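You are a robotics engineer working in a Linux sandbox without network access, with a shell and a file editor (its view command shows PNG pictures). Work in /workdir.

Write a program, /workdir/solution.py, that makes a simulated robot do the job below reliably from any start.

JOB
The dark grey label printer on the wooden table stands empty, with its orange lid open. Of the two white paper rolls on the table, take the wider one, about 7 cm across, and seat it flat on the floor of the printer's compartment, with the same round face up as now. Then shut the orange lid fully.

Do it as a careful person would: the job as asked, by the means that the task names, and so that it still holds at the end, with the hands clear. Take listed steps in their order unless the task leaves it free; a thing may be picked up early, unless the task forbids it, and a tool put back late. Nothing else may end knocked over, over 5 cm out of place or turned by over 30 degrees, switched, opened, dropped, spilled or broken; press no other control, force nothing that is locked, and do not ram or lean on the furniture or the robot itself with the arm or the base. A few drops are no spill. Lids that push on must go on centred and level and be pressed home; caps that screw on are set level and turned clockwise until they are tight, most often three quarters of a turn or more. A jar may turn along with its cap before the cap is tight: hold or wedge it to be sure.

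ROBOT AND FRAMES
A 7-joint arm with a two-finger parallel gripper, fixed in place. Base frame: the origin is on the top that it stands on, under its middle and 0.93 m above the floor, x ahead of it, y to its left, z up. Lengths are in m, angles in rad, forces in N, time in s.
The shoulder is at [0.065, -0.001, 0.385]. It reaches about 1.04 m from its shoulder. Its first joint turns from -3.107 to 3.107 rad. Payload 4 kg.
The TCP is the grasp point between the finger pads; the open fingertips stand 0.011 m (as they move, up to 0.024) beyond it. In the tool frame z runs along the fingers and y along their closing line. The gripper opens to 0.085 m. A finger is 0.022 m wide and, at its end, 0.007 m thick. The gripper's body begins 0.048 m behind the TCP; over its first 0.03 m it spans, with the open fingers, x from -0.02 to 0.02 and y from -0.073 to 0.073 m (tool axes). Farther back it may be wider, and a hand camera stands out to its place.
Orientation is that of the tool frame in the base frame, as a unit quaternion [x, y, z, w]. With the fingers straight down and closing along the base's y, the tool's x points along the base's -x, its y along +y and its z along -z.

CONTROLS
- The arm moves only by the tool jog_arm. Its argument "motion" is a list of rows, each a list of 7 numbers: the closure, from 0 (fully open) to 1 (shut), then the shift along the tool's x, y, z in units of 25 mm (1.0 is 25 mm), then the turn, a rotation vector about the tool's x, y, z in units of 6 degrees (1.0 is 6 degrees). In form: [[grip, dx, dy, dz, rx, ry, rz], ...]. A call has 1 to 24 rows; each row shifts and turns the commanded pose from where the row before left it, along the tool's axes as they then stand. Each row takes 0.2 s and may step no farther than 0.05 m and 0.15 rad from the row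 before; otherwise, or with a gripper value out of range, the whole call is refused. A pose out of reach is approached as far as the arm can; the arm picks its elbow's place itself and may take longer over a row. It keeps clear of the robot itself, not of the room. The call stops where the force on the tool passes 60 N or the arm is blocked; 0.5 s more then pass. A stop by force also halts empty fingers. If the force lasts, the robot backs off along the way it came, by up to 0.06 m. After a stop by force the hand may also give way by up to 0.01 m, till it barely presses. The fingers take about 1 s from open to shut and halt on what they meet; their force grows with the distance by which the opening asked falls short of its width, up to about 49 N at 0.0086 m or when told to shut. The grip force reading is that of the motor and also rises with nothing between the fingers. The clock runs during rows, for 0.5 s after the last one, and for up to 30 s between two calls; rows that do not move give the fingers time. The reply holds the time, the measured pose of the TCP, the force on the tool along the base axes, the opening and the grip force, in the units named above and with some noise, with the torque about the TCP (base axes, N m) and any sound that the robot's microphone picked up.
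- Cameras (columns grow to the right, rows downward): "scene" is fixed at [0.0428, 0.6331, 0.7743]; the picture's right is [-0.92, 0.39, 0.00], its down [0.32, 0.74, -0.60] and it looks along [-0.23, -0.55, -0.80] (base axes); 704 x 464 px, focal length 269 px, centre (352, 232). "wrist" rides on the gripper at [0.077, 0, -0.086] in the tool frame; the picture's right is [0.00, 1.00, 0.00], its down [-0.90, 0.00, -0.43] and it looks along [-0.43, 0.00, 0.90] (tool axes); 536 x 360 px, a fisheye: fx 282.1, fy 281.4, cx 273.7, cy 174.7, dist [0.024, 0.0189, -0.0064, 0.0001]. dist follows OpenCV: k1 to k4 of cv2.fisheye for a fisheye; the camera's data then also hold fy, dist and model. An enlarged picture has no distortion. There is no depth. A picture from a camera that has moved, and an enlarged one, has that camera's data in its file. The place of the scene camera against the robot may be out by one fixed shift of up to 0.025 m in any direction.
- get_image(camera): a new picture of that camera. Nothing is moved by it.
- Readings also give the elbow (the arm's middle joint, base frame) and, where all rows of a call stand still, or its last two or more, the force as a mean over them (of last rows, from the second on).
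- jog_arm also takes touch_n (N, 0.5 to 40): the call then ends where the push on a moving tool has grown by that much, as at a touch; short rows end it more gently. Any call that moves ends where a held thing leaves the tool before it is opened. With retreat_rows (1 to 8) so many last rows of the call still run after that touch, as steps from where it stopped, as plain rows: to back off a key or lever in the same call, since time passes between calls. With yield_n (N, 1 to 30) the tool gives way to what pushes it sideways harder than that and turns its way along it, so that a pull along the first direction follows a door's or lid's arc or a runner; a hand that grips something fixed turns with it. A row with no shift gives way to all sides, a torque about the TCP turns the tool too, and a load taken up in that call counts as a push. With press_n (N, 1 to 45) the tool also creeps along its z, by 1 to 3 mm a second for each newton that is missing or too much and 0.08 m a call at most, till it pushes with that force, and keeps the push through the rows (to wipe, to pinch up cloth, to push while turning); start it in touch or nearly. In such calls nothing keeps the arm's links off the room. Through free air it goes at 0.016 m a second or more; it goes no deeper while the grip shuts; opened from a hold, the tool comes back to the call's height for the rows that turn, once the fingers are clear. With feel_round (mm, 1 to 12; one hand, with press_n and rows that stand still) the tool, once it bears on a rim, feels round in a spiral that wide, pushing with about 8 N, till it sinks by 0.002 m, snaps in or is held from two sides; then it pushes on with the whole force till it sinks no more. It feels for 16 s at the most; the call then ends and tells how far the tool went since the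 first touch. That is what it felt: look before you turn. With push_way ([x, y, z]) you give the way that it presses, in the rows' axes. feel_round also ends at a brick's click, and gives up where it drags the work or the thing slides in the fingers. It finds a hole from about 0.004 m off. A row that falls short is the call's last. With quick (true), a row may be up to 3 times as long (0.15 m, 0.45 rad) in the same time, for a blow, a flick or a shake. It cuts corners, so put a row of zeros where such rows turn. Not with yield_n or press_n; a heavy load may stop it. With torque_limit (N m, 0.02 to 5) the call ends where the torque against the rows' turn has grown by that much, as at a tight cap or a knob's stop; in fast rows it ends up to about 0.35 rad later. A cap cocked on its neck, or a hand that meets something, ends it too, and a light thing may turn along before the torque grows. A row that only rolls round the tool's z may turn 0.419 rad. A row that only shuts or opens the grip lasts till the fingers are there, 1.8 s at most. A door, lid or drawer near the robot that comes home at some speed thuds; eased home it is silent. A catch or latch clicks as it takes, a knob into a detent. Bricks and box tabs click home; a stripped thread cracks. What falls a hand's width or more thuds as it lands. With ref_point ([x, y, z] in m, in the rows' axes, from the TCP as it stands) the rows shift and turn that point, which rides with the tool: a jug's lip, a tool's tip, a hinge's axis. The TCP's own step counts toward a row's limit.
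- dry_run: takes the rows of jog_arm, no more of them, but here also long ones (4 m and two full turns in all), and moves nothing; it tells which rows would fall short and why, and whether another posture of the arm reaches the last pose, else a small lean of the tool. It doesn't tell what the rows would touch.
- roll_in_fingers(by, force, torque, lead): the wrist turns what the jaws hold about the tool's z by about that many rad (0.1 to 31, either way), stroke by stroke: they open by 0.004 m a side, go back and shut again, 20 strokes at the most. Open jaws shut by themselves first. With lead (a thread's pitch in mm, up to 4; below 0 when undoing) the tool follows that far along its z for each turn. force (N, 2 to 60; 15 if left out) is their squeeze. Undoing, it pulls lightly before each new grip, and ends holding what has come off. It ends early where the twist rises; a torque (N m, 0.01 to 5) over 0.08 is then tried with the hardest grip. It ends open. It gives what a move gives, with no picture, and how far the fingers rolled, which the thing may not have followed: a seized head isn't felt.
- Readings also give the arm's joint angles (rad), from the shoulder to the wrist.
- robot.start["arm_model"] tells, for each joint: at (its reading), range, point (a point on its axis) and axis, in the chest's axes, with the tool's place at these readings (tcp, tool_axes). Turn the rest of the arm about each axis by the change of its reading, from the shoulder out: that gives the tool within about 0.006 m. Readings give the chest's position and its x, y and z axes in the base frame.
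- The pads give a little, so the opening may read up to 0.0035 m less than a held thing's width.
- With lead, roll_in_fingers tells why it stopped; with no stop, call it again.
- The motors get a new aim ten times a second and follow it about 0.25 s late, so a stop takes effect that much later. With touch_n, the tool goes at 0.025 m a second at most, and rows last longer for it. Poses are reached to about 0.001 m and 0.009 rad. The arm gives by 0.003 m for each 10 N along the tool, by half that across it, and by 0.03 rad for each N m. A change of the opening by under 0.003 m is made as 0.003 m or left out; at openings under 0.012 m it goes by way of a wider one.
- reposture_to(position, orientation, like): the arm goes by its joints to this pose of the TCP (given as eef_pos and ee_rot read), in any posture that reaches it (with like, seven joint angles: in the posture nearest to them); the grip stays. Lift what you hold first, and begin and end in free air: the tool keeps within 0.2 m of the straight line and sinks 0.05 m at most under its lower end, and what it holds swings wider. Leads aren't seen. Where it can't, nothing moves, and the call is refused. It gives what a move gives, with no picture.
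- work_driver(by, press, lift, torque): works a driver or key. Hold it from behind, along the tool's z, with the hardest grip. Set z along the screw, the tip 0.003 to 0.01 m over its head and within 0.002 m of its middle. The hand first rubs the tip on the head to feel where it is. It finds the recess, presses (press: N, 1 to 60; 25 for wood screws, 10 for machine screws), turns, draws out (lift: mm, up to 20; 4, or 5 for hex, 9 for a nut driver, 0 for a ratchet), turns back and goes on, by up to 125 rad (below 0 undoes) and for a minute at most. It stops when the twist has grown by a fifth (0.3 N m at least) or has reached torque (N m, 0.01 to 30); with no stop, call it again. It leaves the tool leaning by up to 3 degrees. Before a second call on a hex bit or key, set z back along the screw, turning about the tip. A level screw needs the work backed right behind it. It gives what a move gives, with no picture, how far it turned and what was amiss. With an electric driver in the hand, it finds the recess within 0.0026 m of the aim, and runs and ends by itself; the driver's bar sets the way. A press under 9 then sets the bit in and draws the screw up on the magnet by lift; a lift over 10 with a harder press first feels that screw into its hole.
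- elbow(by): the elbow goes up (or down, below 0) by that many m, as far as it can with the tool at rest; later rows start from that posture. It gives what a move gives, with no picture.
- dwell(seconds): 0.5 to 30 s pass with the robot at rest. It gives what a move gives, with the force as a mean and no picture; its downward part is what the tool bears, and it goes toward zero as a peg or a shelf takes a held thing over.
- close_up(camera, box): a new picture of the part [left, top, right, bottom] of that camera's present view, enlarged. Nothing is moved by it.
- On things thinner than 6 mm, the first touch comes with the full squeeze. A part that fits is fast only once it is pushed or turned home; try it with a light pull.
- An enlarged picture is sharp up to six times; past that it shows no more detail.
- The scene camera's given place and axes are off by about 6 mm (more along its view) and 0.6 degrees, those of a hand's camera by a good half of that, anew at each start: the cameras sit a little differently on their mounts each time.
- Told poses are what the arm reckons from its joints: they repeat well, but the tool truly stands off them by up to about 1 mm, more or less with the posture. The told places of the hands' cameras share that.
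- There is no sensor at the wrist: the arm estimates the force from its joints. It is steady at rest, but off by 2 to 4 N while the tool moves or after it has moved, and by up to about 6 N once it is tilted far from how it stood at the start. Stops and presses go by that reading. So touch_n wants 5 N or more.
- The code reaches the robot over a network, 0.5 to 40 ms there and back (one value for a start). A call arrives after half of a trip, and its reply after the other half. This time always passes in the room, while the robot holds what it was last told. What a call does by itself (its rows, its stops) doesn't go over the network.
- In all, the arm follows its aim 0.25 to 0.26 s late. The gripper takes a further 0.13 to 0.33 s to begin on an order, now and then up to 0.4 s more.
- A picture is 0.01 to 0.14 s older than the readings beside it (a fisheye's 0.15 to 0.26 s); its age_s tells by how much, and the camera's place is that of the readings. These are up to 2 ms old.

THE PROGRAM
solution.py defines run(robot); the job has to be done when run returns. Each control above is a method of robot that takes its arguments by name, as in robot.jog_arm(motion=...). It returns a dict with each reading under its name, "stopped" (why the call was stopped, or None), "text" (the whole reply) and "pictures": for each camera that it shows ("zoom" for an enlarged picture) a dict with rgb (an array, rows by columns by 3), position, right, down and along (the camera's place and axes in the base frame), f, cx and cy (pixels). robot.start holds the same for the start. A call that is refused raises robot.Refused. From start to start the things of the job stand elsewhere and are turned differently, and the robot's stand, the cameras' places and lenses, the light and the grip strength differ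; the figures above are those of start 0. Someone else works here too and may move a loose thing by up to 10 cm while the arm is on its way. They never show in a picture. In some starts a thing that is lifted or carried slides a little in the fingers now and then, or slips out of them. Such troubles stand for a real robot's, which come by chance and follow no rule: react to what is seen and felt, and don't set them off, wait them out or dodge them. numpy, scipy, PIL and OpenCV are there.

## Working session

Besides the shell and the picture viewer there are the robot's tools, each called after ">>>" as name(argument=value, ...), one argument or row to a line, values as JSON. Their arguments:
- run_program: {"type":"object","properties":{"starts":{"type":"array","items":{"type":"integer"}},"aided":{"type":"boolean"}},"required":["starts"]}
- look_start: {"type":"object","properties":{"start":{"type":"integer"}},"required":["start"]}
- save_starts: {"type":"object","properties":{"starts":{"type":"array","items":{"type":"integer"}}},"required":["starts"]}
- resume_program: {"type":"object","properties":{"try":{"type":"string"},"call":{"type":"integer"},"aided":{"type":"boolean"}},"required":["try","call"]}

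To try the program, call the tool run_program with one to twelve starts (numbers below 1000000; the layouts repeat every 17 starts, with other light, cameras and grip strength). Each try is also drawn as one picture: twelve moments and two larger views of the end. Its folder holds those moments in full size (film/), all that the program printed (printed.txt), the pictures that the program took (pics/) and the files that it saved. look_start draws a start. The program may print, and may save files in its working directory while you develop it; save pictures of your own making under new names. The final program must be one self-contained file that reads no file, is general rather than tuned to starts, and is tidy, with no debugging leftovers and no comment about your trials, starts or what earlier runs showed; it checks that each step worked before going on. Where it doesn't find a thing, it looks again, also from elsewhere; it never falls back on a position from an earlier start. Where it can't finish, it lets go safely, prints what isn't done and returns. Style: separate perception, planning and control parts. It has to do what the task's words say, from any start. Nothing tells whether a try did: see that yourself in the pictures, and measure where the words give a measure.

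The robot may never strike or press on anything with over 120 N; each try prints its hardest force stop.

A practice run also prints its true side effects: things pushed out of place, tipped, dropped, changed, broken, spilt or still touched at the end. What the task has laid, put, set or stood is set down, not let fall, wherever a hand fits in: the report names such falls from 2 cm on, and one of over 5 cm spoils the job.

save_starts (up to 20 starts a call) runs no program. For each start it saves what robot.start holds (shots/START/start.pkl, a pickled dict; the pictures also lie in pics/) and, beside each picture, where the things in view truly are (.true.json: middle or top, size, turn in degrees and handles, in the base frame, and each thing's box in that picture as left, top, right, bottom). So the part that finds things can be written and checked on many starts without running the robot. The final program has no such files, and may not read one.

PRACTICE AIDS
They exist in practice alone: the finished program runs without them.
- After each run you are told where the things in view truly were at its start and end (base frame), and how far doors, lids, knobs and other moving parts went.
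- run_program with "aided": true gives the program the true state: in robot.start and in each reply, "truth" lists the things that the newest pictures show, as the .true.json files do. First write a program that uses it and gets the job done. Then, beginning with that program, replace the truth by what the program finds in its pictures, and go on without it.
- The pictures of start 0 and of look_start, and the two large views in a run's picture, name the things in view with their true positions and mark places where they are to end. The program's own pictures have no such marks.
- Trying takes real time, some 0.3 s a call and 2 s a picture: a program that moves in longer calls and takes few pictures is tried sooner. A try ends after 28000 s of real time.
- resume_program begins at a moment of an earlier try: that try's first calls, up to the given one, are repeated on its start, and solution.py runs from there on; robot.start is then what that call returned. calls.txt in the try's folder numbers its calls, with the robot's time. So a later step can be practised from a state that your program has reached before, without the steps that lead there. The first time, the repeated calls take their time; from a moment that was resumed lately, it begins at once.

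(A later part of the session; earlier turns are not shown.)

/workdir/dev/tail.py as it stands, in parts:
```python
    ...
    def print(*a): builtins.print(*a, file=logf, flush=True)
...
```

>>> run_program(
  starts=[300,301,302,303,304,305,306,307,308,309,310,311],
)

```text
start 300: the program ran to its end; ended at 98 s after 65 calls; force stops 0; side effects: none; picture: runs/011_start300/film.png
truly, at the start (base frame, m): label roll middle [0.534, 0.424, 0.026], turned -172.0 degrees; label printer roll well top [0.325, 0.24, 0.05], turned -135.0 degrees; label printer lid middle [0.368, 0.198, 0.182], turned to 79.8 degrees (shut 0.0, open 100.0); label printer print button middle [0.246, 0.263, 0.121], slid to -0.0 (shut 0.0, open 0.003)
truly, at the end (base frame, m): label printer lid middle [0.327, 0.239, 0.122], turned to -0.0 degrees (shut 0.0, open 100.0); label printer print button middle [0.246, 0.263, 0.121], slid to -0.0 (shut 0.0, open 0.003); label printer middle [0.29, 0.276, 0.058], turned -135.0 degrees; label printer cord middle [0.319, 0.141, 0.015]; label printer plug middle [0.339, 0.057, 0.022], turned -134.0 degrees; till roll middle [0.544, 0.304, 0.02], turned -135.0 degrees; glass beaker middle [0.495, 0.043, 0.036], turned -125.0 degrees; glass beaker middle [0.566, 0.127, 0.036], turned -145.0 degrees; mixing beaker middle [0.389, -0.049, 0.048], turned -135.0 degrees
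truly, parts that move: label printer lid turns from 0 (shut) to 100 (open) degrees: 79.8 at the start, -0 to 79.8 on the way, -0 at the end; label printer print button slides from 0 (shut) to 3 (open) mm: -0 at the start, -0 to -0 on the way, -0 at the end; balance power switch turns from -10 (shut) to 10 (open) degrees: -10 at the start, -10 to -10 on the way, -10 at the end; balance tare button slides from 0 (shut) to 3 (open) mm: -0 at the start, -0 to -0 on the way, -0 at the end; stirrer heat dial turns from 0 (shut) to 180 (open) degrees: 0 at the start, 0 to 0 on the way, 0 at the end; refractometer power switch turns from -10 (shut) to 10 (open) degrees: -10 at the start, -10 to -10 on the way, -10 at the end; refractometer read button slides from 0 (shut) to 3 (open) mm: -0 at the start, -0 to -0 on the way, -0 at the end
Done: the roll is seated and the lid is shut.
cali=(T,[3,-1,3,2,2,1]);loca=[0.535,0.423];grip=([0.535,0.424],135,12);SLIP[-0.02,-0.28,0.12];carr=F;is_s=F;loca=[0.536,0.427];loca=[0.634,0.433];grip=([0.635,0.434],165,12);carr=T;0.0993;lowe=T;is_s=T;0.1748;pres=('click',16.0,0.1692);0.1690;

start 301: the program ran to its end; ended at 105 s after 68 calls; force stops 0; side effects: none; picture: runs/011_start301/film.png
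truly, at the start (base frame, m): label roll middle [0.475, 0.43, 0.026], turned 136.0 degrees; label printer lid middle [0.332, 0.163, 0.182], turned to 79.8 degrees (shut 0.0, open 100.0); glass beaker middle [0.46, 0.007, 0.036], turned -125.0 degrees; glass beaker middle [0.53, 0.092, 0.036], turned -145.0 degrees; balance tare button middle [0.571, -0.039, 0.038], slid to -0.0 (shut 0.0, open 0.003); mixing beaker middle [0.354, -0.085, 0.048], turned -135.0 degrees; label printer plug middle [0.303, 0.022, 0.022], turned -134.0 degrees; refractometer power switch middle [0.513, -0.157, 0.041], turned to -10.0 degrees (shut -10.0, open 10.0); balance power switch middle [0.647, 0.037, 0.037], turned to -10.0 degrees (shut -10.0, open 10.0); refractometer read button middle [0.485, -0.185, 0.042], slid to -0.0 (shut 0.0, open 0.003); label printer print button middle [0.211, 0.228, 0.121], slid to -0.0 (shut 0.0, open 0.003); glass beaker middle [0.601, 0.177, 0.03], turned -135.0 degrees
truly, at the end (base frame, m): label printer lid middle [0.292, 0.203, 0.122], turned to -0.0 degrees (shut 0.0, open 100.0); label printer print button middle [0.211, 0.228, 0.121], slid to -0.0 (shut 0.0, open 0.003); label printer middle [0.255, 0.24, 0.058], turned -135.0 degrees; label printer cord middle [0.284, 0.106, 0.015]; label printer plug middle [0.303, 0.022, 0.022], turned -134.0 degrees; till roll middle [0.509, 0.269, 0.02], turned -135.0 degrees; glass beaker middle [0.46, 0.007, 0.036], turned -125.0 degrees; glass beaker middle [0.53, 0.092, 0.036], turned -145.0 degrees; mixing beaker middle [0.354, -0.085, 0.048], turned -135.0 degrees
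truly, parts that move: label printer lid turns from 0 (shut) to 100 (open) degrees: 79.8 at the start, -0 to 79.8 on the way, -0 at the end; balance tare button slides from 0 (shut) to 3 (open) mm: -0 at the start, -0 to -0 on the way, -0 at the end; refractometer power switch turns from -10 (shut) to 10 (open) degrees: -10 at the start, -10 to -10 on the way, -10 at the end; balance power switch turns from -10 (shut) to 10 (open) degrees: -10 at the start, -10 to -10 on the way, -10 at the end; refractometer read button slides from 0 (shut) to 3 (open) mm: -0 at the start, -0 to -0 on the way, -0 at the end; label printer print button slides from 0 (shut) to 3 (open) mm: -0 at the start, -0 to -0 on the way, -0 at the end; stirrer heat dial turns from 0 (shut) to 180 (open) degrees: 0 at the start, 0 to 0 on the way, 0 at the end
Done: the roll is seated and the lid is shut.
cali=(T,[0,1,-1,0,1,0]);loca=[0.475,0.432];grip=([0.475,0.43],135,12);SLIP[0.02,-0.13,0.19];carr=F;is_s=F;loca=[0.402,0.338];grip=([0.355,0.361],95,12);carr=T;0.0988;lowe=T;is_s=T;0.1739;pres=('click',12.7,0.1688);0.1687;

start 302: the program ran to its end; ended at 135 s after 86 calls; force stops 0; side effects: none; picture: runs/011_start302/film.png
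truly, at the start (base frame, m): label roll middle [0.659, 0.518, 0.026], turned 138.0 degrees; label printer roll well top [0.325, 0.24, 0.05], turned -135.0 degrees; label printer lid middle [0.368, 0.198, 0.182], turned to 79.8 degrees (shut 0.0, open 100.0); label printer print button middle [0.246, 0.263, 0.121], slid to -0.0 (shut 0.0, open 0.003); label printer middle [0.29, 0.276, 0.058], turned -135.0 degrees; label printer cord middle [0.319, 0.141, 0.015]
truly, at the end (base frame, m): label printer lid middle [0.327, 0.239, 0.122], turned to -0.0 degrees (shut 0.0, open 100.0); label printer print button middle [0.246, 0.263, 0.121], slid to -0.0 (shut 0.0, open 0.003); label printer middle [0.29, 0.276, 0.058], turned -135.0 degrees; label printer cord middle [0.319, 0.141, 0.015]; label printer plug middle [0.339, 0.057, 0.022], turned -134.0 degrees; till roll middle [0.544, 0.304, 0.02], turned -135.0 degrees; glass beaker middle [0.495, 0.042, 0.036], turned -125.0 degrees; glass beaker middle [0.566, 0.127, 0.036], turned -145.0 degrees; mixing beaker middle [0.389, -0.049, 0.048], turned -135.0 degrees
truly, parts that move: label printer lid turns from 0 (shut) to 100 (open) degrees: 79.8 at the start, -0 to 79.8 on the way, -0 at the end; label printer print button slides from 0 (shut) to 3 (open) mm: -0 at the start, -0 to -0 on the way, -0 at the end; balance power switch turns from -10 (shut) to 10 (open) degrees: -10 at the start, -10 to -10 on the way, -10 at the end; balance tare button slides from 0 (shut) to 3 (open) mm: -0 at the start, -0 to -0 on the way, -0 at the end; stirrer heat dial turns from 0 (shut) to 180 (open) degrees: 0 at the start, 0 to 0 on the way, 0 at the end; refractometer power switch turns from -10 (shut) to 10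 (open) degrees: -10 at the start, -10 to -10 on the way, -10 at the end; refractometer read button slides from 0 (shut) to 3 (open) mm: -0 at the start, -0 to -0 on the way, -0 at the end
Done: the roll is seated and the lid is shut.
cali=(T,[0,0,-6,4,2,1]);loca=[0.661,0.517];grip=([0.659,0.517],55,-20);0.0479;draw=[0.6,0.465];loca=[0.599,0.465];grip=([0.599,0.464],155,12);SLIP[-0.03,-0.35,0.14];carr=F;is_s=F;loca=[0.599,0.462];grip=([0.598,0.461],155,12);SLIP[-0.01,-0.27,0.19];carr=F;is_s=F;loca=[0.557,0.433];grip=([0.556,0.433],135,12);carr=T;0.1047;lowe=T;is_s=T;0.1741;pres=('click',12.6,0.1685);0.1689;

start 303: the program ran to its end; ended at 80 s after 49 calls; force stops 0; side effects: none; picture: runs/011_start303/film.png
truly, at the start (base frame, m): label roll middle [0.375, 0.442, 0.026], turned -154.0 degrees; label printer roll well top [0.325, 0.24, 0.05], turned -135.0 degrees; label printer lid middle [0.368, 0.198, 0.182], turned to 79.8 degrees (shut 0.0, open 100.0); glass beaker middle [0.495, 0.043, 0.036], turned -125.0 degrees; mixing beaker middle [0.389, -0.049, 0.048], turned -135.0 degrees; label printer plug middle [0.339, 0.057, 0.022], turned -134.0 degrees; balance tare button middle [0.607, -0.004, 0.038], slid to -0.0 (shut 0.0, open 0.003); glass beaker middle [0.566, 0.127, 0.036], turned -145.0 degrees; refractometer power switch middle [0.548, -0.121, 0.041], turned to -10.0 degrees (shut -10.0, open 10.0); refractometer read button middle [0.52, -0.15, 0.042], slid to -0.0 (shut 0.0, open 0.003); label printer print button middle [0.246, 0.263, 0.121], slid to -0.0 (shut 0.0, open 0.003); label printer cord middle [0.319, 0.141, 0.015]; balance power switch middle [0.683, 0.073, 0.037], turned to -10.0 degrees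 (shut -10.0, open 10.0)
truly, at the end (base frame, m): label roll middle [0.324, 0.244, 0.076], turned -154.0 degrees; label printer lid middle [0.327, 0.239, 0.122], turned to -0.0 degrees (shut 0.0, open 100.0); label printer print button middle [0.246, 0.263, 0.121], slid to -0.0 (shut 0.0, open 0.003); label printer middle [0.29, 0.276, 0.058], turned -135.0 degrees; label printer cord middle [0.319, 0.141, 0.015]; label printer plug middle [0.339, 0.057, 0.022], turned -134.0 degrees; till roll middle [0.544, 0.304, 0.02], turned -135.0 degrees; glass beaker middle [0.495, 0.043, 0.036], turned -125.0 degrees; glass beaker middle [0.566, 0.127, 0.036], turned -145.0 degrees; mixing beaker middle [0.389, -0.049, 0.048], turned -135.0 degrees
truly, parts that move: label printer lid turns from 0 (shut) to 100 (open) degrees: 79.8 at the start, -0 to 79.8 on the way, -0 at the end; balance tare button slides from 0 (shut) to 3 (open) mm: -0 at the start, -0 to -0 on the way, -0 at the end; refractometer power switch turns from -10 (shut) to 10 (open) degrees: -10 at the start, -10 to -10 on the way, -10 at the end; refractometer read button slides from 0 (shut) to 3 (open) mm: -0 at the start, -0 to -0 on the way, -0 at the end; label printer print button slides from 0 (shut) to 3 (open) mm: -0 at the start, -0 to -0 on the way, -0 at the end; balance power switch turns from -10 (shut) to 10 (open) degrees: -10 at the start, -10 to -10 on the way, -10 at the end; stirrer heat dial turns from 0 (shut) to 180 (open) degrees: 0 at the start, 0 to 0 on the way, 0 at the end
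Done: the roll is seated and the lid is shut.
cali=(T,[1,0,-1,4,4,1]);loca=[0.374,0.443];grip=([0.375,0.442],135,12);carr=T;0.0995;lowe=T;is_s=T;0.1739;pres=('click',10.8,0.1687);0.1689;

start 304: the program ran to its end; ended at 86 s after 52 calls; force stops 0; side effects: none; picture: runs/011_start304/film.png
truly, at the start (base frame, m): label roll middle [0.606, 0.477, 0.026], turned 91.0 degrees; label printer lid middle [0.368, 0.198, 0.182], turned to 79.8 degrees (shut 0.0, open 100.0); glass beaker middle [0.566, 0.127, 0.036], turned -145.0 degrees; glass beaker middle [0.495, 0.043, 0.036], turned -125.0 degrees; glass beaker middle [0.636, 0.212, 0.03], turned -135.0 degrees; balance tare button middle [0.607, -0.004, 0.038], slid to -0.0 (shut 0.0, open 0.003); blotter strip middle [0.757, 0.155, 0.071], turned -138.0 degrees; balance power switch middle [0.683, 0.073, 0.037], turned to -10.0 degrees (shut -10.0, open 10.0); label printer print button middle [0.246, 0.263, 0.121], slid to -0.0 (shut 0.0, open 0.003); blotter strip middle [0.766, 0.161, 0.067], turned -135.0 degrees; blotter strip middle [0.772, 0.169, 0.071], turned -132.0 degrees; till roll middle [0.544, 0.304, 0.02], turned -135.0 degrees
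truly, at the end (base frame, m): label printer lid middle [0.327, 0.239, 0.122], turned to -0.0 degrees (shut 0.0, open 100.0); label printer print button middle [0.246, 0.263, 0.121], slid to -0.0 (shut 0.0, open 0.003); label printer middle [0.29, 0.276, 0.058], turned -135.0 degrees; label printer cord middle [0.319, 0.141, 0.015]; label printer plug middle [0.339, 0.057, 0.022], turned -134.0 degrees; till roll middle [0.544, 0.304, 0.02], turned -135.0 degrees; glass beaker middle [0.495, 0.043, 0.036], turned -125.0 degrees; glass beaker middle [0.566, 0.127, 0.036], turned -145.0 degrees; mixing beaker middle [0.389, -0.049, 0.048], turned -135.0 degrees
truly, parts that move: label printer lid turns from 0 (shut) to 100 (open) degrees: 79.8 at the start, -0 to 79.8 on the way, -0 at the end; balance tare button slides from 0 (shut) to 3 (open) mm: -0 at the start, -0 to -0 on the way, -0 at the end; balance power switch turns from -10 (shut) to 10 (open) degrees: -10 at the start, -10 to -10 on the way, -10 at the end; label printer print button slides from 0 (shut) to 3 (open) mm: -0 at the start, -0 to -0 on the way, -0 at the end; stirrer heat dial turns from 0 (shut) to 180 (open) degrees: 0 at the start, 0 to 0 on the way, 0 at the end; refractometer power switch turns from -10 (shut) to 10 (open) degrees: -10 at the start, -10 to -10 on the way, -10 at the end; refractometer read button slides from 0 (shut) to 3 (open) mm: -0 at the start, -0 to -0 on the way, -0 at the end
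Done: the roll is seated and the lid is shut.
cali=(T,[-3,-2,2,1,-6,-2]);loca=[0.606,0.478];grip=([0.595,0.425],135,12);carr=T;0.0984;lowe=T;is_s=T;0.1742;pres=('click',12.1,0.1687);0.1689;

start 305: the program ran to its end; ended at 103 s after 71 calls; force stops 0; side effects: none; picture: runs/011_start305/film.png
truly, at the start (base frame, m): label roll middle [0.354, 0.418, 0.026], turned 43.0 degrees; label printer roll well top [0.325, 0.24, 0.05], turned -135.0 degrees; label printer lid middle [0.368, 0.198, 0.182], turned to 79.8 degrees (shut 0.0, open 100.0); label printer print button middle [0.246, 0.263, 0.121], slid to -0.0 (shut 0.0, open 0.003); label printer middle [0.29, 0.276, 0.058], turned -135.0 degrees
truly, at the end (base frame, m): label roll middle [0.324, 0.242, 0.076], turned 57.0 degrees; label printer lid middle [0.327, 0.239, 0.122], turned to -0.0 degrees (shut 0.0, open 100.0); label printer print button middle [0.246, 0.263, 0.121], slid to -0.0 (shut 0.0, open 0.003); label printer middle [0.29, 0.276, 0.058], turned -135.0 degrees; label printer cord middle [0.319, 0.141, 0.015]; label printer plug middle [0.339, 0.057, 0.022], turned -134.0 degrees; till roll middle [0.544, 0.304, 0.02], turned -135.0 degrees; glass beaker middle [0.495, 0.043, 0.036], turned -125.0 degrees; glass beaker middle [0.566, 0.127, 0.036], turned -145.0 degrees; mixing beaker middle [0.389, -0.049, 0.048], turned -135.0 degrees
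truly, parts that move: label printer lid turns from 0 (shut) to 100 (open) degrees: 79.8 at the start, -0 to 79.8 on the way, -0 at the end; label printer print button slides from 0 (shut) to 3 (open) mm: -0 at the start, -0 to -0 on the way, -0 at the end; balance tare button slides from 0 (shut) to 3 (open) mm: -0 at the start, -0 to -0 on the way, -0 at the end; balance power switch turns from -10 (shut) to 10 (open) degrees: -10 at the start, -10 to -10 on the way, -10 at the end; stirrer heat dial turns from 0 (shut) to 180 (open) degrees: 0 at the start, 0 to 0 on the way, 0 at the end; refractometer power switch turns from -10 (shut) to 10 (open) degrees: -10 at the start, -10 to -10 on the way, -10 at the end; refractometer read button slides from 0 (shut) to 3 (open) mm: -0 at the start, -0 to -0 on the way, -0 at the end
Done: the roll is seated and the lid is shut.
cali=(T,[1,2,3,3,-2,-1]);loca=[0.354,0.419];grip=([0.354,0.42],115,12);SLIP[0.02,-0.15,0.19];carr=F;is_s=F;loca=[0.425,0.382];grip=([0.425,0.382],135,12);SLIP[0.03,-0.17,0.19];carr=F;is_s=F;loca=[0.423,0.377];grip=([0.423,0.376],135,12);carr=T;0.1043;lowe=T;is_s=T;0.1740;pres=('click',12.5,0.1689);0.1690;

start 306: the program ran to its end; ended at 80 s after 53 calls; force stops 0; side effects: none; picture: runs/011_start306/film.png
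truly, at the start (base frame, m): label roll middle [0.354, 0.464, 0.026], turned 103.0 degrees; label printer roll well top [0.361, 0.276, 0.05], turned -135.0 degrees; label printer lid middle [0.403, 0.233, 0.182], turned to 79.8 degrees (shut 0.0, open 100.0); label printer print button middle [0.281, 0.298, 0.121], slid to -0.0 (shut 0.0, open 0.003); label printer middle [0.325, 0.311, 0.058], turned -135.0 degrees; label printer cord middle [0.354, 0.176, 0.015]
truly, at the end (base frame, m): label roll middle [0.36, 0.278, 0.076], turned 102.0 degrees; label printer lid middle [0.362, 0.274, 0.122], turned to -0.0 degrees (shut 0.0, open 100.0); label printer print button middle [0.281, 0.298, 0.121], slid to -0.0 (shut 0.0, open 0.003); label printer middle [0.325, 0.311, 0.058], turned -135.0 degrees; label printer cord middle [0.354, 0.176, 0.015]; label printer plug middle [0.374, 0.092, 0.022], turned -134.0 degrees; till roll middle [0.58, 0.339, 0.02], turned -135.0 degrees; glass beaker middle [0.53, 0.078, 0.036], turned -125.0 degrees; glass beaker middle [0.601, 0.163, 0.036], turned -145.0 degrees; mixing beaker middle [0.424, -0.014, 0.048], turned -135.0 degrees
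truly, parts that move: label printer lid turns from 0 (shut) to 100 (open) degrees: 79.8 at the start, -0 to 79.8 on the way, -0 at the end; label printer print button slides from 0 (shut) to 3 (open) mm: -0 at the start, -0 to -0 on the way, -0 at the end; balance power switch turns from -10 (shut) to 10 (open) degrees: -10 at the start, -10 to -10 on the way, -10 at the end; stirrer heat dial turns from 0 (shut) to 180 (open) degrees: 0 at the start, 0 to 0 on the way, 0 at the end; refractometer power switch turns from -10 (shut) to 10 (open) degrees: -10 at the start, -10 to -10 on the way, -10 at the end; balance tare button slides from 0 (shut) to 3 (open) mm: -0 at the start, -0 to -0 on the way, -0 at the end; refractometer read button slides from 0 (shut) to 3 (open) mm: -0 at the start, -0 to -0 on the way, -0 at the end
Done: the roll is seated and the lid is shut.
cali=(T,[0,0,-4,-2,4,2]);loca=[0.353,0.464];grip=([0.436,0.444],135,12);carr=T;0.0990;lowe=T;is_s=T;0.1743;pres=('click',13.0,0.169);0.1688;

start 307: the program ran to its end; ended at 77 s after 51 calls; force stops 0; side effects: none; picture: runs/011_start307/film.png
truly, at the start (base frame, m): label roll middle [0.471, 0.424, 0.026], turned 82.0 degrees; label printer roll well top [0.29, 0.205, 0.05], turned -135.0 degrees; label printer lid middle [0.332, 0.163, 0.182], turned to 79.8 degrees (shut 0.0, open 100.0); label printer print button middle [0.211, 0.228, 0.121], slid to -0.0 (shut 0.0, open 0.003)
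truly, at the end (base frame, m): label roll middle [0.288, 0.209, 0.076], turned 82.0 degrees; label printer lid middle [0.292, 0.203, 0.122], turned to -0.0 degrees (shut 0.0, open 100.0); label printer print button middle [0.211, 0.228, 0.121], slid to -0.0 (shut 0.0, open 0.003); label printer middle [0.255, 0.24, 0.058], turned -135.0 degrees; label printer cord middle [0.284, 0.105, 0.015]; label printer plug middle [0.303, 0.022, 0.022], turned -134.0 degrees; till roll middle [0.509, 0.269, 0.02], turned -135.0 degrees; glass beaker middle [0.46, 0.007, 0.036], turned -125.0 degrees; glass beaker middle [0.53, 0.092, 0.036], turned -145.0 degrees; mixing beaker middle [0.354, -0.085, 0.048], turned -135.0 degrees
truly, parts that move: label printer lid turns from 0 (shut) to 100 (open) degrees: 79.8 at the start, -0 to 79.8 on the way, -0 at the end; label printer print button slides from 0 (shut) to 3 (open) mm: -0 at the start, -0 to -0 on the way, -0 at the end; balance power switch turns from -10 (shut) to 10 (open) degrees: -10 at the start, -10 to -10 on the way, -10 at the end; balance tare button slides from 0 (shut) to 3 (open) mm: -0 at the start, -0 to -0 on the way, -0 at the end; stirrer heat dial turns from 0 (shut) to 180 (open) degrees: 0 at the start, 0 to 0 on the way, 0 at the end; refractometer power switch turns from -10 (shut) to 10 (open) degrees: -10 at the start, -10 to -10 on the way, -10 at the end
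Done: the roll is seated and the lid is shut.
cali=(T,[-1,5,-1,-6,2,1]);loca=[0.471,0.426];grip=([0.418,0.412],135,12);carr=T;0.0986;lowe=T;is_s=T;0.1738;pres=('click',14.6,0.1694);0.1688;

start 308: the program ran to its end; ended at 82 s after 51 calls; force stops 0; side effects: none; picture: runs/011_start308/film.png
truly, at the start (base frame, m): label roll middle [0.441, 0.389, 0.026], turned -151.0 degrees; label printer roll well top [0.325, 0.24, 0.05], turned -135.0 degrees; label printer lid middle [0.368, 0.198, 0.182], turned to 79.8 degrees (shut 0.0, open 100.0); label printer print button middle [0.246, 0.263, 0.121], slid to -0.0 (shut 0.0, open 0.003); label printer middle [0.29, 0.276, 0.058], turned -135.0 degrees
truly, at the end (base frame, m): label printer lid middle [0.327, 0.239, 0.122], turned to -0.0 degrees (shut 0.0, open 100.0); label printer print button middle [0.246, 0.263, 0.121], slid to -0.0 (shut 0.0, open 0.003); label printer middle [0.29, 0.276, 0.058], turned -135.0 degrees; label printer cord middle [0.319, 0.141, 0.015]; label printer plug middle [0.339, 0.057, 0.022], turned -134.0 degrees; till roll middle [0.544, 0.304, 0.02], turned -135.0 degrees; glass beaker middle [0.495, 0.043, 0.036], turned -125.0 degrees; glass beaker middle [0.566, 0.127, 0.036], turned -145.0 degrees; mixing beaker middle [0.389, -0.049, 0.048], turned -135.0 degrees
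truly, parts that move: label printer lid turns from 0 (shut) to 100 (open) degrees: 79.8 at the start, -0 to 79.8 on the way, -0 at the end; label printer print button slides from 0 (shut) to 3 (open) mm: -0 at the start, -0 to -0 on the way, -0 at the end; balance power switch turns from -10 (shut) to 10 (open) degrees: -10 at the start, -10 to -10 on the way, -10 at the end; balance tare button slides from 0 (shut) to 3 (open) mm: -0 at the start, -0 to -0 on the way, -0 at the end; stirrer heat dial turns from 0 (shut) to 180 (open) degrees: 0 at the start, 0 to 0 on the way, 0 at the end; refractometer power switch turns from -10 (shut) to 10 (open) degrees: -10 at the start, -10 to -10 on the way, -10 at the end
Done: the roll is seated and the lid is shut.
cali=(T,[-1,0,4,1,4,2]);loca=[0.441,0.389];grip=([0.415,0.342],65,12);carr=T;0.0995;lowe=T;is_s=T;0.1736;pres=('click',12.1,0.1686);0.1688;

start 309: the program ran to its end; ended at 159 s after 110 calls; force stops 0; side effects: none; picture: runs/011_start309/film.png
truly, at the start (base frame, m): label roll middle [0.418, 0.415, 0.026], turned 147.0 degrees; label printer roll well top [0.29, 0.205, 0.05], turned -135.0 degrees; label printer lid middle [0.332, 0.163, 0.182], turned to 79.8 degrees (shut 0.0, open 100.0); label printer print button middle [0.211, 0.228, 0.121], slid to -0.0 (shut 0.0, open 0.003); label printer middle [0.255, 0.24, 0.058], turned -135.0 degrees; till roll middle [0.509, 0.269, 0.02], turned -135.0 degrees; glass beaker middle [0.53, 0.092, 0.036], turned -145.0 degrees; glass beaker middle [0.601, 0.177, 0.03], turned -135.0 degrees; label printer cord middle [0.284, 0.106, 0.015]; glass beaker middle [0.46, 0.007, 0.036], turned -125.0 degrees; label printer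 plug middle [0.303, 0.022, 0.022], turned -134.0 degrees
truly, at the end (base frame, m): label printer lid middle [0.292, 0.203, 0.122], turned to -0.0 degrees (shut 0.0, open 100.0); label printer print button middle [0.211, 0.228, 0.121], slid to -0.0 (shut 0.0, open 0.003); label printer middle [0.255, 0.24, 0.058], turned -135.0 degrees; label printer cord middle [0.284, 0.106, 0.015]; label printer plug middle [0.303, 0.022, 0.022], turned -134.0 degrees; till roll middle [0.509, 0.269, 0.02], turned -135.0 degrees; glass beaker middle [0.46, 0.007, 0.036], turned -125.0 degrees; glass beaker middle [0.53, 0.092, 0.036], turned -145.0 degrees; mixing beaker middle [0.354, -0.085, 0.048], turned -135.0 degrees
truly, parts that move: label printer lid turns from 0 (shut) to 100 (open) degrees: 79.8 at the start, -0 to 79.8 on the way, -0 at the end; label printer print button slides from 0 (shut) to 3 (open) mm: -0 at the start, -0 to -0 on the way, -0 at the end; balance power switch turns from -10 (shut) to 10 (open) degrees: -10 at the start, -10 to -10 on the way, -10 at the end; balance tare button slides from 0 (shut) to 3 (open) mm: -0 at the start, -0 to -0 on the way, -0 at the end; stirrer heat dial turns from 0 (shut) to 180 (open) degrees: 0 at the start, 0 to 0 on the way, 0 at the end; refractometer power switch turns from -10 (shut) to 10 (open) degrees: -10 at the start, -10 to -10 on the way, -10 at the end
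Done: the roll is seated and the lid is shut.
cali=(T,[-2,-4,1,4,4,2]);loca=[0.419,0.414];grip=([0.418,0.414],135,12);SLIP[0.06,-0.24,0.16];carr=F;is_s=F;loca=[0.414,0.413];grip=([0.414,0.413],135,12);SLIP[0.06,-0.24,0.19];carr=F;is_s=F;loca=[0.41,0.412];grip=([0.41,0.413],135,12);SLIP[0.02,-0.16,0.19];carr=F;is_s=F;loca=[0.406,0.36];grip=([0.406,0.36],135,12);SLIP[0.03,-0.19,0.18];carr=F;is_s=F;loca=[0.404,0.362];grip=([0.404,0.362],135,12);SLIP[0.01,-0.07,0.19];carr=F;is_s=F;loca=[0.352,0.285];grip=([0.351,0.285],45,12);carr=T;0.1063;lowe=T;is_s=T;0.1743;pres=('click',15.8,0.1688);0.1689;

start 310: the program ran to its end; ended at 76 s after 47 calls; force stops 0; side effects: none; picture: runs/011_start310/film.png
truly, at the start (base frame, m): label roll middle [0.445, 0.378, 0.026], turned 131.0 degrees; label printer roll well top [0.325, 0.24, 0.05], turned -135.0 degrees; label printer lid middle [0.368, 0.198, 0.182], turned to 79.8 degrees (shut 0.0, open 100.0); label printer print button middle [0.246, 0.263, 0.121], slid to -0.0 (shut 0.0, open 0.003); label printer middle [0.29, 0.276, 0.058], turned -135.0 degrees
truly, at the end (base frame, m): label printer lid middle [0.327, 0.239, 0.122], turned to -0.0 degrees (shut 0.0, open 100.0); label printer print button middle [0.246, 0.263, 0.121], slid to -0.0 (shut 0.0, open 0.003); label printer middle [0.29, 0.276, 0.058], turned -135.0 degrees; label printer cord middle [0.319, 0.141, 0.015]; label printer plug middle [0.339, 0.057, 0.022], turned -134.0 degrees; till roll middle [0.544, 0.304, 0.02], turned -135.0 degrees; glass beaker middle [0.495, 0.043, 0.036], turned -125.0 degrees; glass beaker middle [0.566, 0.127, 0.036], turned -145.0 degrees; mixing beaker middle [0.389, -0.049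, 0.048], turned -135.0 degrees
truly, parts that move: label printer lid turns from 0 (shut) to 100 (open) degrees: 79.8 at the start, -0 to 79.8 on the way, -0 at the end; label printer print button slides from 0 (shut) to 3 (open) mm: -0 at the start, -0 to -0 on the way, -0 at the end; balance power switch turns from -10 (shut) to 10 (open) degrees: -10 at the start, -10 to -10 on the way, -10 at the end; balance tare button slides from 0 (shut) to 3 (open) mm: -0 at the start, -0 to -0 on the way, -0 at the end; stirrer heat dial turns from 0 (shut) to 180 (open) degrees: 0 at the start, 0 to 0 on the way, 0 at the end; refractometer power switch turns from -10 (shut) to 10 (open) degrees: -10 at the start, -10 to -10 on the way, -10 at the end
Done: the roll is seated and the lid is shut.
cali=(T,[1,-3,-2,4,2,1]);loca=[0.446,0.377];grip=([0.445,0.377],135,12);carr=T;0.0992;lowe=T;is_s=T;0.1742;pres=('click',14.3,0.1691);0.1689;

start 311: the program ran to its end; ended at 98 s after 59 calls; force stops 0; side effects: none; picture: runs/011_start311/film.png
truly, at the start (base frame, m): label roll middle [0.618, 0.542, 0.026], turned 107.0 degrees; label printer roll well top [0.325, 0.24, 0.05], turned -135.0 degrees; label printer lid middle [0.368, 0.198, 0.182], turned to 79.8 degrees (shut 0.0, open 100.0); label printer print button middle [0.246, 0.263, 0.121], slid to -0.0 (shut 0.0, open 0.003); label printer middle [0.29, 0.276, 0.058], turned -135.0 degrees
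truly, at the end (base frame, m): label printer lid middle [0.327, 0.239, 0.122], turned to -0.0 degrees (shut 0.0, open 100.0); label printer print button middle [0.246, 0.263, 0.121], slid to -0.0 (shut 0.0, open 0.003); label printer middle [0.29, 0.276, 0.058], turned -135.0 degrees; label printer cord middle [0.319, 0.141, 0.015]; label printer plug middle [0.339, 0.057, 0.022], turned -134.0 degrees; till roll middle [0.544, 0.304, 0.02], turned -135.0 degrees; glass beaker middle [0.495, 0.043, 0.036], turned -125.0 degrees; glass beaker middle [0.566, 0.127, 0.036], turned -145.0 degrees; mixing beaker middle [0.389, -0.049, 0.048], turned -135.0 degrees
truly, parts that move: label printer lid turns from 0 (shut) to 100 (open) degrees: 79.8 at the start, -0 to 79.8 on the way, -0 at the end; label printer print button slides from 0 (shut) to 3 (open) mm: -0 at the start, -0 to -0 on the way, -0 at the end; balance power switch turns from -10 (shut) to 10 (open) degrees: -10 at the start, -10 to -10 on the way, -10 at the end; balance tare button slides from 0 (shut) to 3 (open) mm: -0 at the start, -0 to -0 on the way, -0 at the end; stirrer heat dial turns from 0 (shut) to 180 (open) degrees: 0 at the start, 0 to 0 on the way, 0 at the end; refractometer power switch turns from -10 (shut) to 10 (open) degrees: -10 at the start, -10 to -10 on the way, -10 at the end; refractometer read button slides from 0 (shut) to 3 (open) mm: -0 at the start, -0 to -0 on the way, -0 at the end
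Done: the roll is seated and the lid is shut.
cali=(T,[1,1,1,-6,3,1]);loca=[0.62,0.54];grip=([0.62,0.541],75,-20);0.0485;draw=[0.577,0.5];loca=[0.578,0.499];grip=([0.579,0.499],165,12);carr=T;0.0976;lowe=T;is_s=T;0.1743;pres=('click',10.6,0.1693);0.1694;
```

```bash
cd /workdir && ls runs | tail -14 && cut -c1-150 runs/011_start309/calls.txt | sed -n '1,200p' | awk 'NR>=68 && NR<=100'; grep -nE "left the tool|felt" runs/011_start309/log.txt | grep -v "move failed" | cut -c1-230
```

```text
010_start211
010_start212
011_start300
011_start301
011_start302
011_start303
011_start304
011_start305
011_start306
011_start307
011_start308
011_start309
011_start310
011_start311
68 89.3 s jog_arm
69 90.8 s jog_arm
70 92.7 s jog_arm
71 92.7 s get_image
72 92.8 s get_image
73 97.5 s jog_arm
74 97.5 s get_image
75 99.1 s jog_arm
76 99.1 s get_image
77 101.7 s jog_arm
78 101.7 s get_image
79 103.6 s jog_arm
80 106.1 s jog_arm
81 111.4 s jog_arm
82 112.3 s jog_arm
83 112.3 s get_image
84 116.1 s jog_arm
85 118.9 s jog_arm
86 120.0 s jog_arm
87 121.1 s jog_arm
88 123.8 s jog_arm
89 125.0 s jog_arm
90 126.7 s jog_arm
91 126.7 s get_image
92 127.9 s jog_arm
93 129.8 s jog_arm
94 135.1 s jog_arm
95 135.8 s jog_arm
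96 137.3 s jog_arm
97 139.1 s jog_arm
98 142.9 s jog_arm
99 143.6 s jog_arm
100 144.3 s jog_arm
15:  jog t 26.1 10 p [0.4182, 0.4139, 0.1568] F [-0.2, 2.2, 0.6] w 0.06 j [0.965, 0.85, -0.009, 1.422, 0.265, 0.929, 1.211] stopped in row 7: the held thing left the tool; the commanded pose is now the measured one None
30:  jog t 41.2 10 p [0.4151, 0.4131, 0.1909] F [0.0, 1.0, -0.1] w 0.0608 j [0.96, 0.794, -0.028, 1.412, 0.272, 0.993, 1.216] stopped in row 10: the held thing left the tool; the commanded pose is now the measured one thud
46:  jog t 58.0 14 p [0.3935, 0.3282, 0.1908] F [0.7, 1.5, 0.2] w 0.0619 j [0.888, 0.646, -0.033, 1.733, 0.314, 0.81, 1.218] stopped in row 4: the held thing left the tool; the commanded pose is now the measured one thud
61:  jog t 72.6 10 p [0.4063, 0.3597, 0.1751] F [-0.9, 1.3, -1.4] w 0.0623 j [0.897, 0.731, -0.051, 1.616, 0.319, 0.852, 1.199] stopped in row 8: the held thing left the tool; the commanded pose is now the measured one None
77:  jog t 89.3 12 p [0.3295, 0.2636, 0.1908] F [0.9, 0.4, 0.5] w 0.06 j [0.915, 0.504, -0.035, 2.039, 0.37, 0.66, 1.112] stopped in row 6: the held thing left the tool; the commanded pose is now the measured one thud
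99:  felt 0.1063
113:  felt 0.1743
125:  felt 0.1689
```

View /workdir/runs/011_start309/film.png

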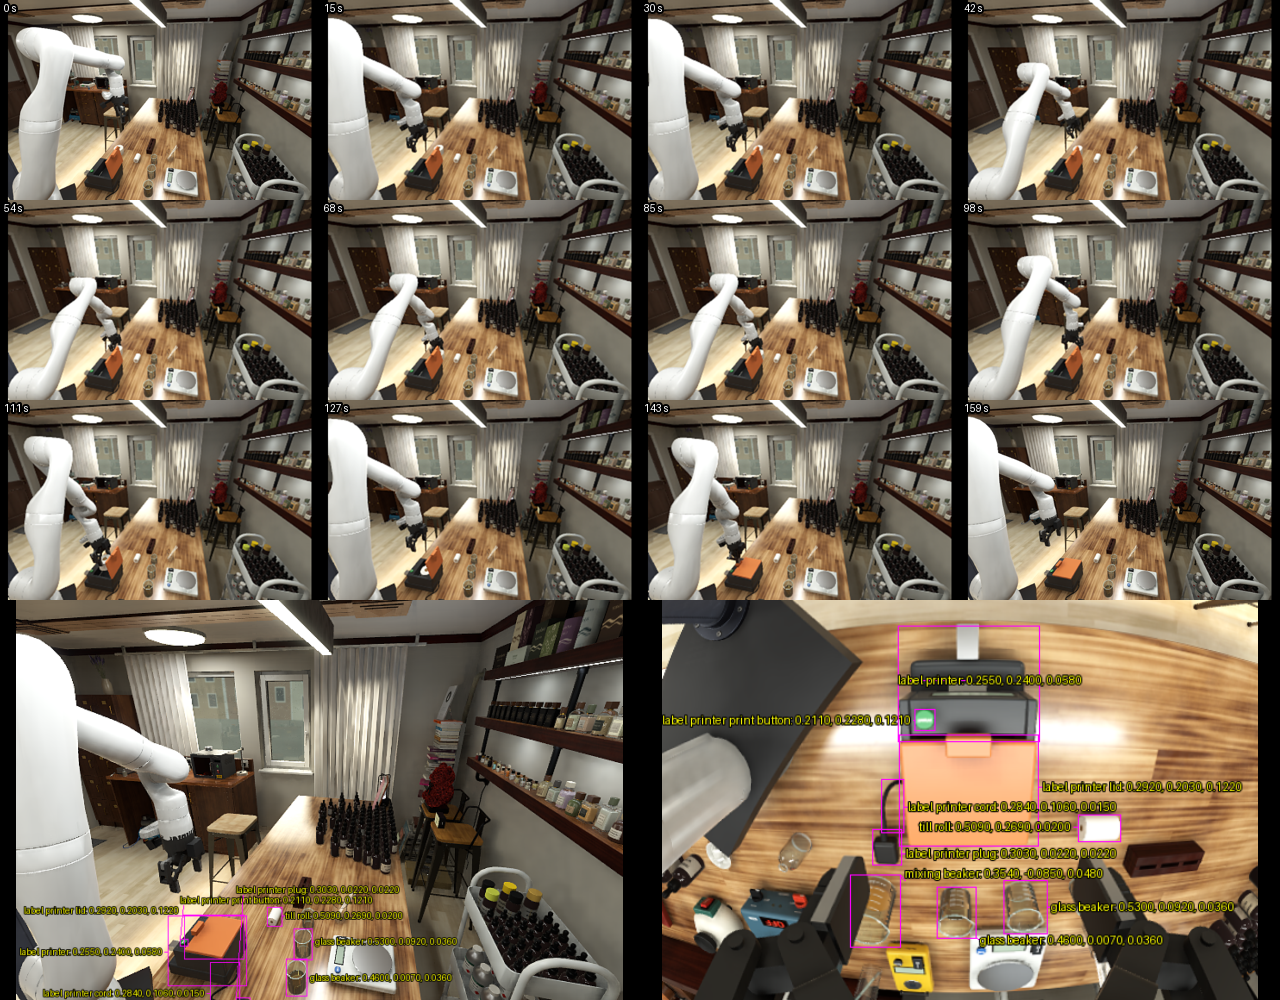

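```bash
cd /workdir && cat > solution.py <<'E'
def run(robot):
    r = robot.get_image(camera="wrist")
    print([t for t in r["truth"] if t["name"] == "label roll"])
E
for s in 301 302 305; do echo $s $(grep get_image runs/011_start$s/calls.txt | tail -1); done; grep get_image runs/010_start211/calls.txt | tail -1
```

```text
301 50 73.8 s get_image
302 68 102.9 s get_image
305 53 71.4 s get_image
58 81.4 s get_image
```

>>> resume_program(
  try="011_start309",
  call=91,
  aided=true,
)

```text
start 309: the program ran to its end; ended at 127 s after 1 calls; force stops 0; side effects: none; picture: runs/012_start309/film.png
truly, at the start (base frame, m): label roll middle [0.418, 0.415, 0.026], turned 147.0 degrees; label printer roll well top [0.29, 0.205, 0.05], turned -135.0 degrees; label printer lid middle [0.332, 0.163, 0.182], turned to 79.8 degrees (shut 0.0, open 100.0); label printer print button middle [0.211, 0.228, 0.121], slid to -0.0 (shut 0.0, open 0.003); label printer middle [0.255, 0.24, 0.058], turned -135.0 degrees; till roll middle [0.509, 0.269, 0.02], turned -135.0 degrees; glass beaker middle [0.53, 0.092, 0.036], turned -145.0 degrees; glass beaker middle [0.601, 0.177, 0.03], turned -135.0 degrees; label printer cord middle [0.284, 0.106, 0.015]; glass beaker middle [0.46, 0.007, 0.036], turned -125.0 degrees; label printer plug middle [0.303, 0.022, 0.022], turned -134.0 degrees
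truly, at the end (base frame, m): label roll middle [0.287, 0.207, 0.076], turned -124.0 degrees; label printer roll well top [0.29, 0.205, 0.05], turned -135.0 degrees; label printer lid middle [0.332, 0.163, 0.182], turned to 79.8 degrees (shut 0.0, open 100.0); label printer print button middle [0.211, 0.228, 0.121], slid to -0.0 (shut 0.0, open 0.003); label printer middle [0.255, 0.24, 0.058], turned -135.0 degrees; label printer cord middle [0.284, 0.106, 0.015]; label printer plug middle [0.303, 0.022, 0.022], turned -134.0 degrees; till roll middle [0.509, 0.269, 0.02], turned -135.0 degrees; glass beaker middle [0.46, 0.007, 0.036], turned -125.0 degrees; glass beaker middle [0.53, 0.092, 0.036], turned -145.0 degrees; mixing beaker middle [0.354, -0.085, 0.048], turned -135.0 degrees; spray flacon middle [0.198, -0.099, 0.037], turned -135.0 degrees; glass beaker middle [0.601, 0.177, 0.03], turned -135.0 degrees
truly, parts that move: label printer lid turns from 0 (shut) to 100 (open) degrees: 79.8 at the start, 79.8 to 79.8 on the way, 79.8 at the end; label printer print button slides from 0 (shut) to 3 (open) mm: -0 at the start, -0 to -0 on the way, -0 at the end; balance tare button slides from 0 (shut) to 3 (open) mm: -0 at the start, -0 to -0 on the way, -0 at the end; balance power switch turns from -10 (shut) to 10 (open) degrees: -10 at the start, -10 to -10 on the way, -10 at the end; stirrer heat dial turns from 0 (shut) to 180 (open) degrees: 0 at the start, 0 to 0 on the way, 0 at the end
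[{'name': 'label roll', 'centre': [0.287, 0.207, 0.076], 'size': [0.072, 0.072, 0.052], 'yaw': -124.0, 'tilt': 0, 'foot_top_z': [0.05, 0.102]}]
```

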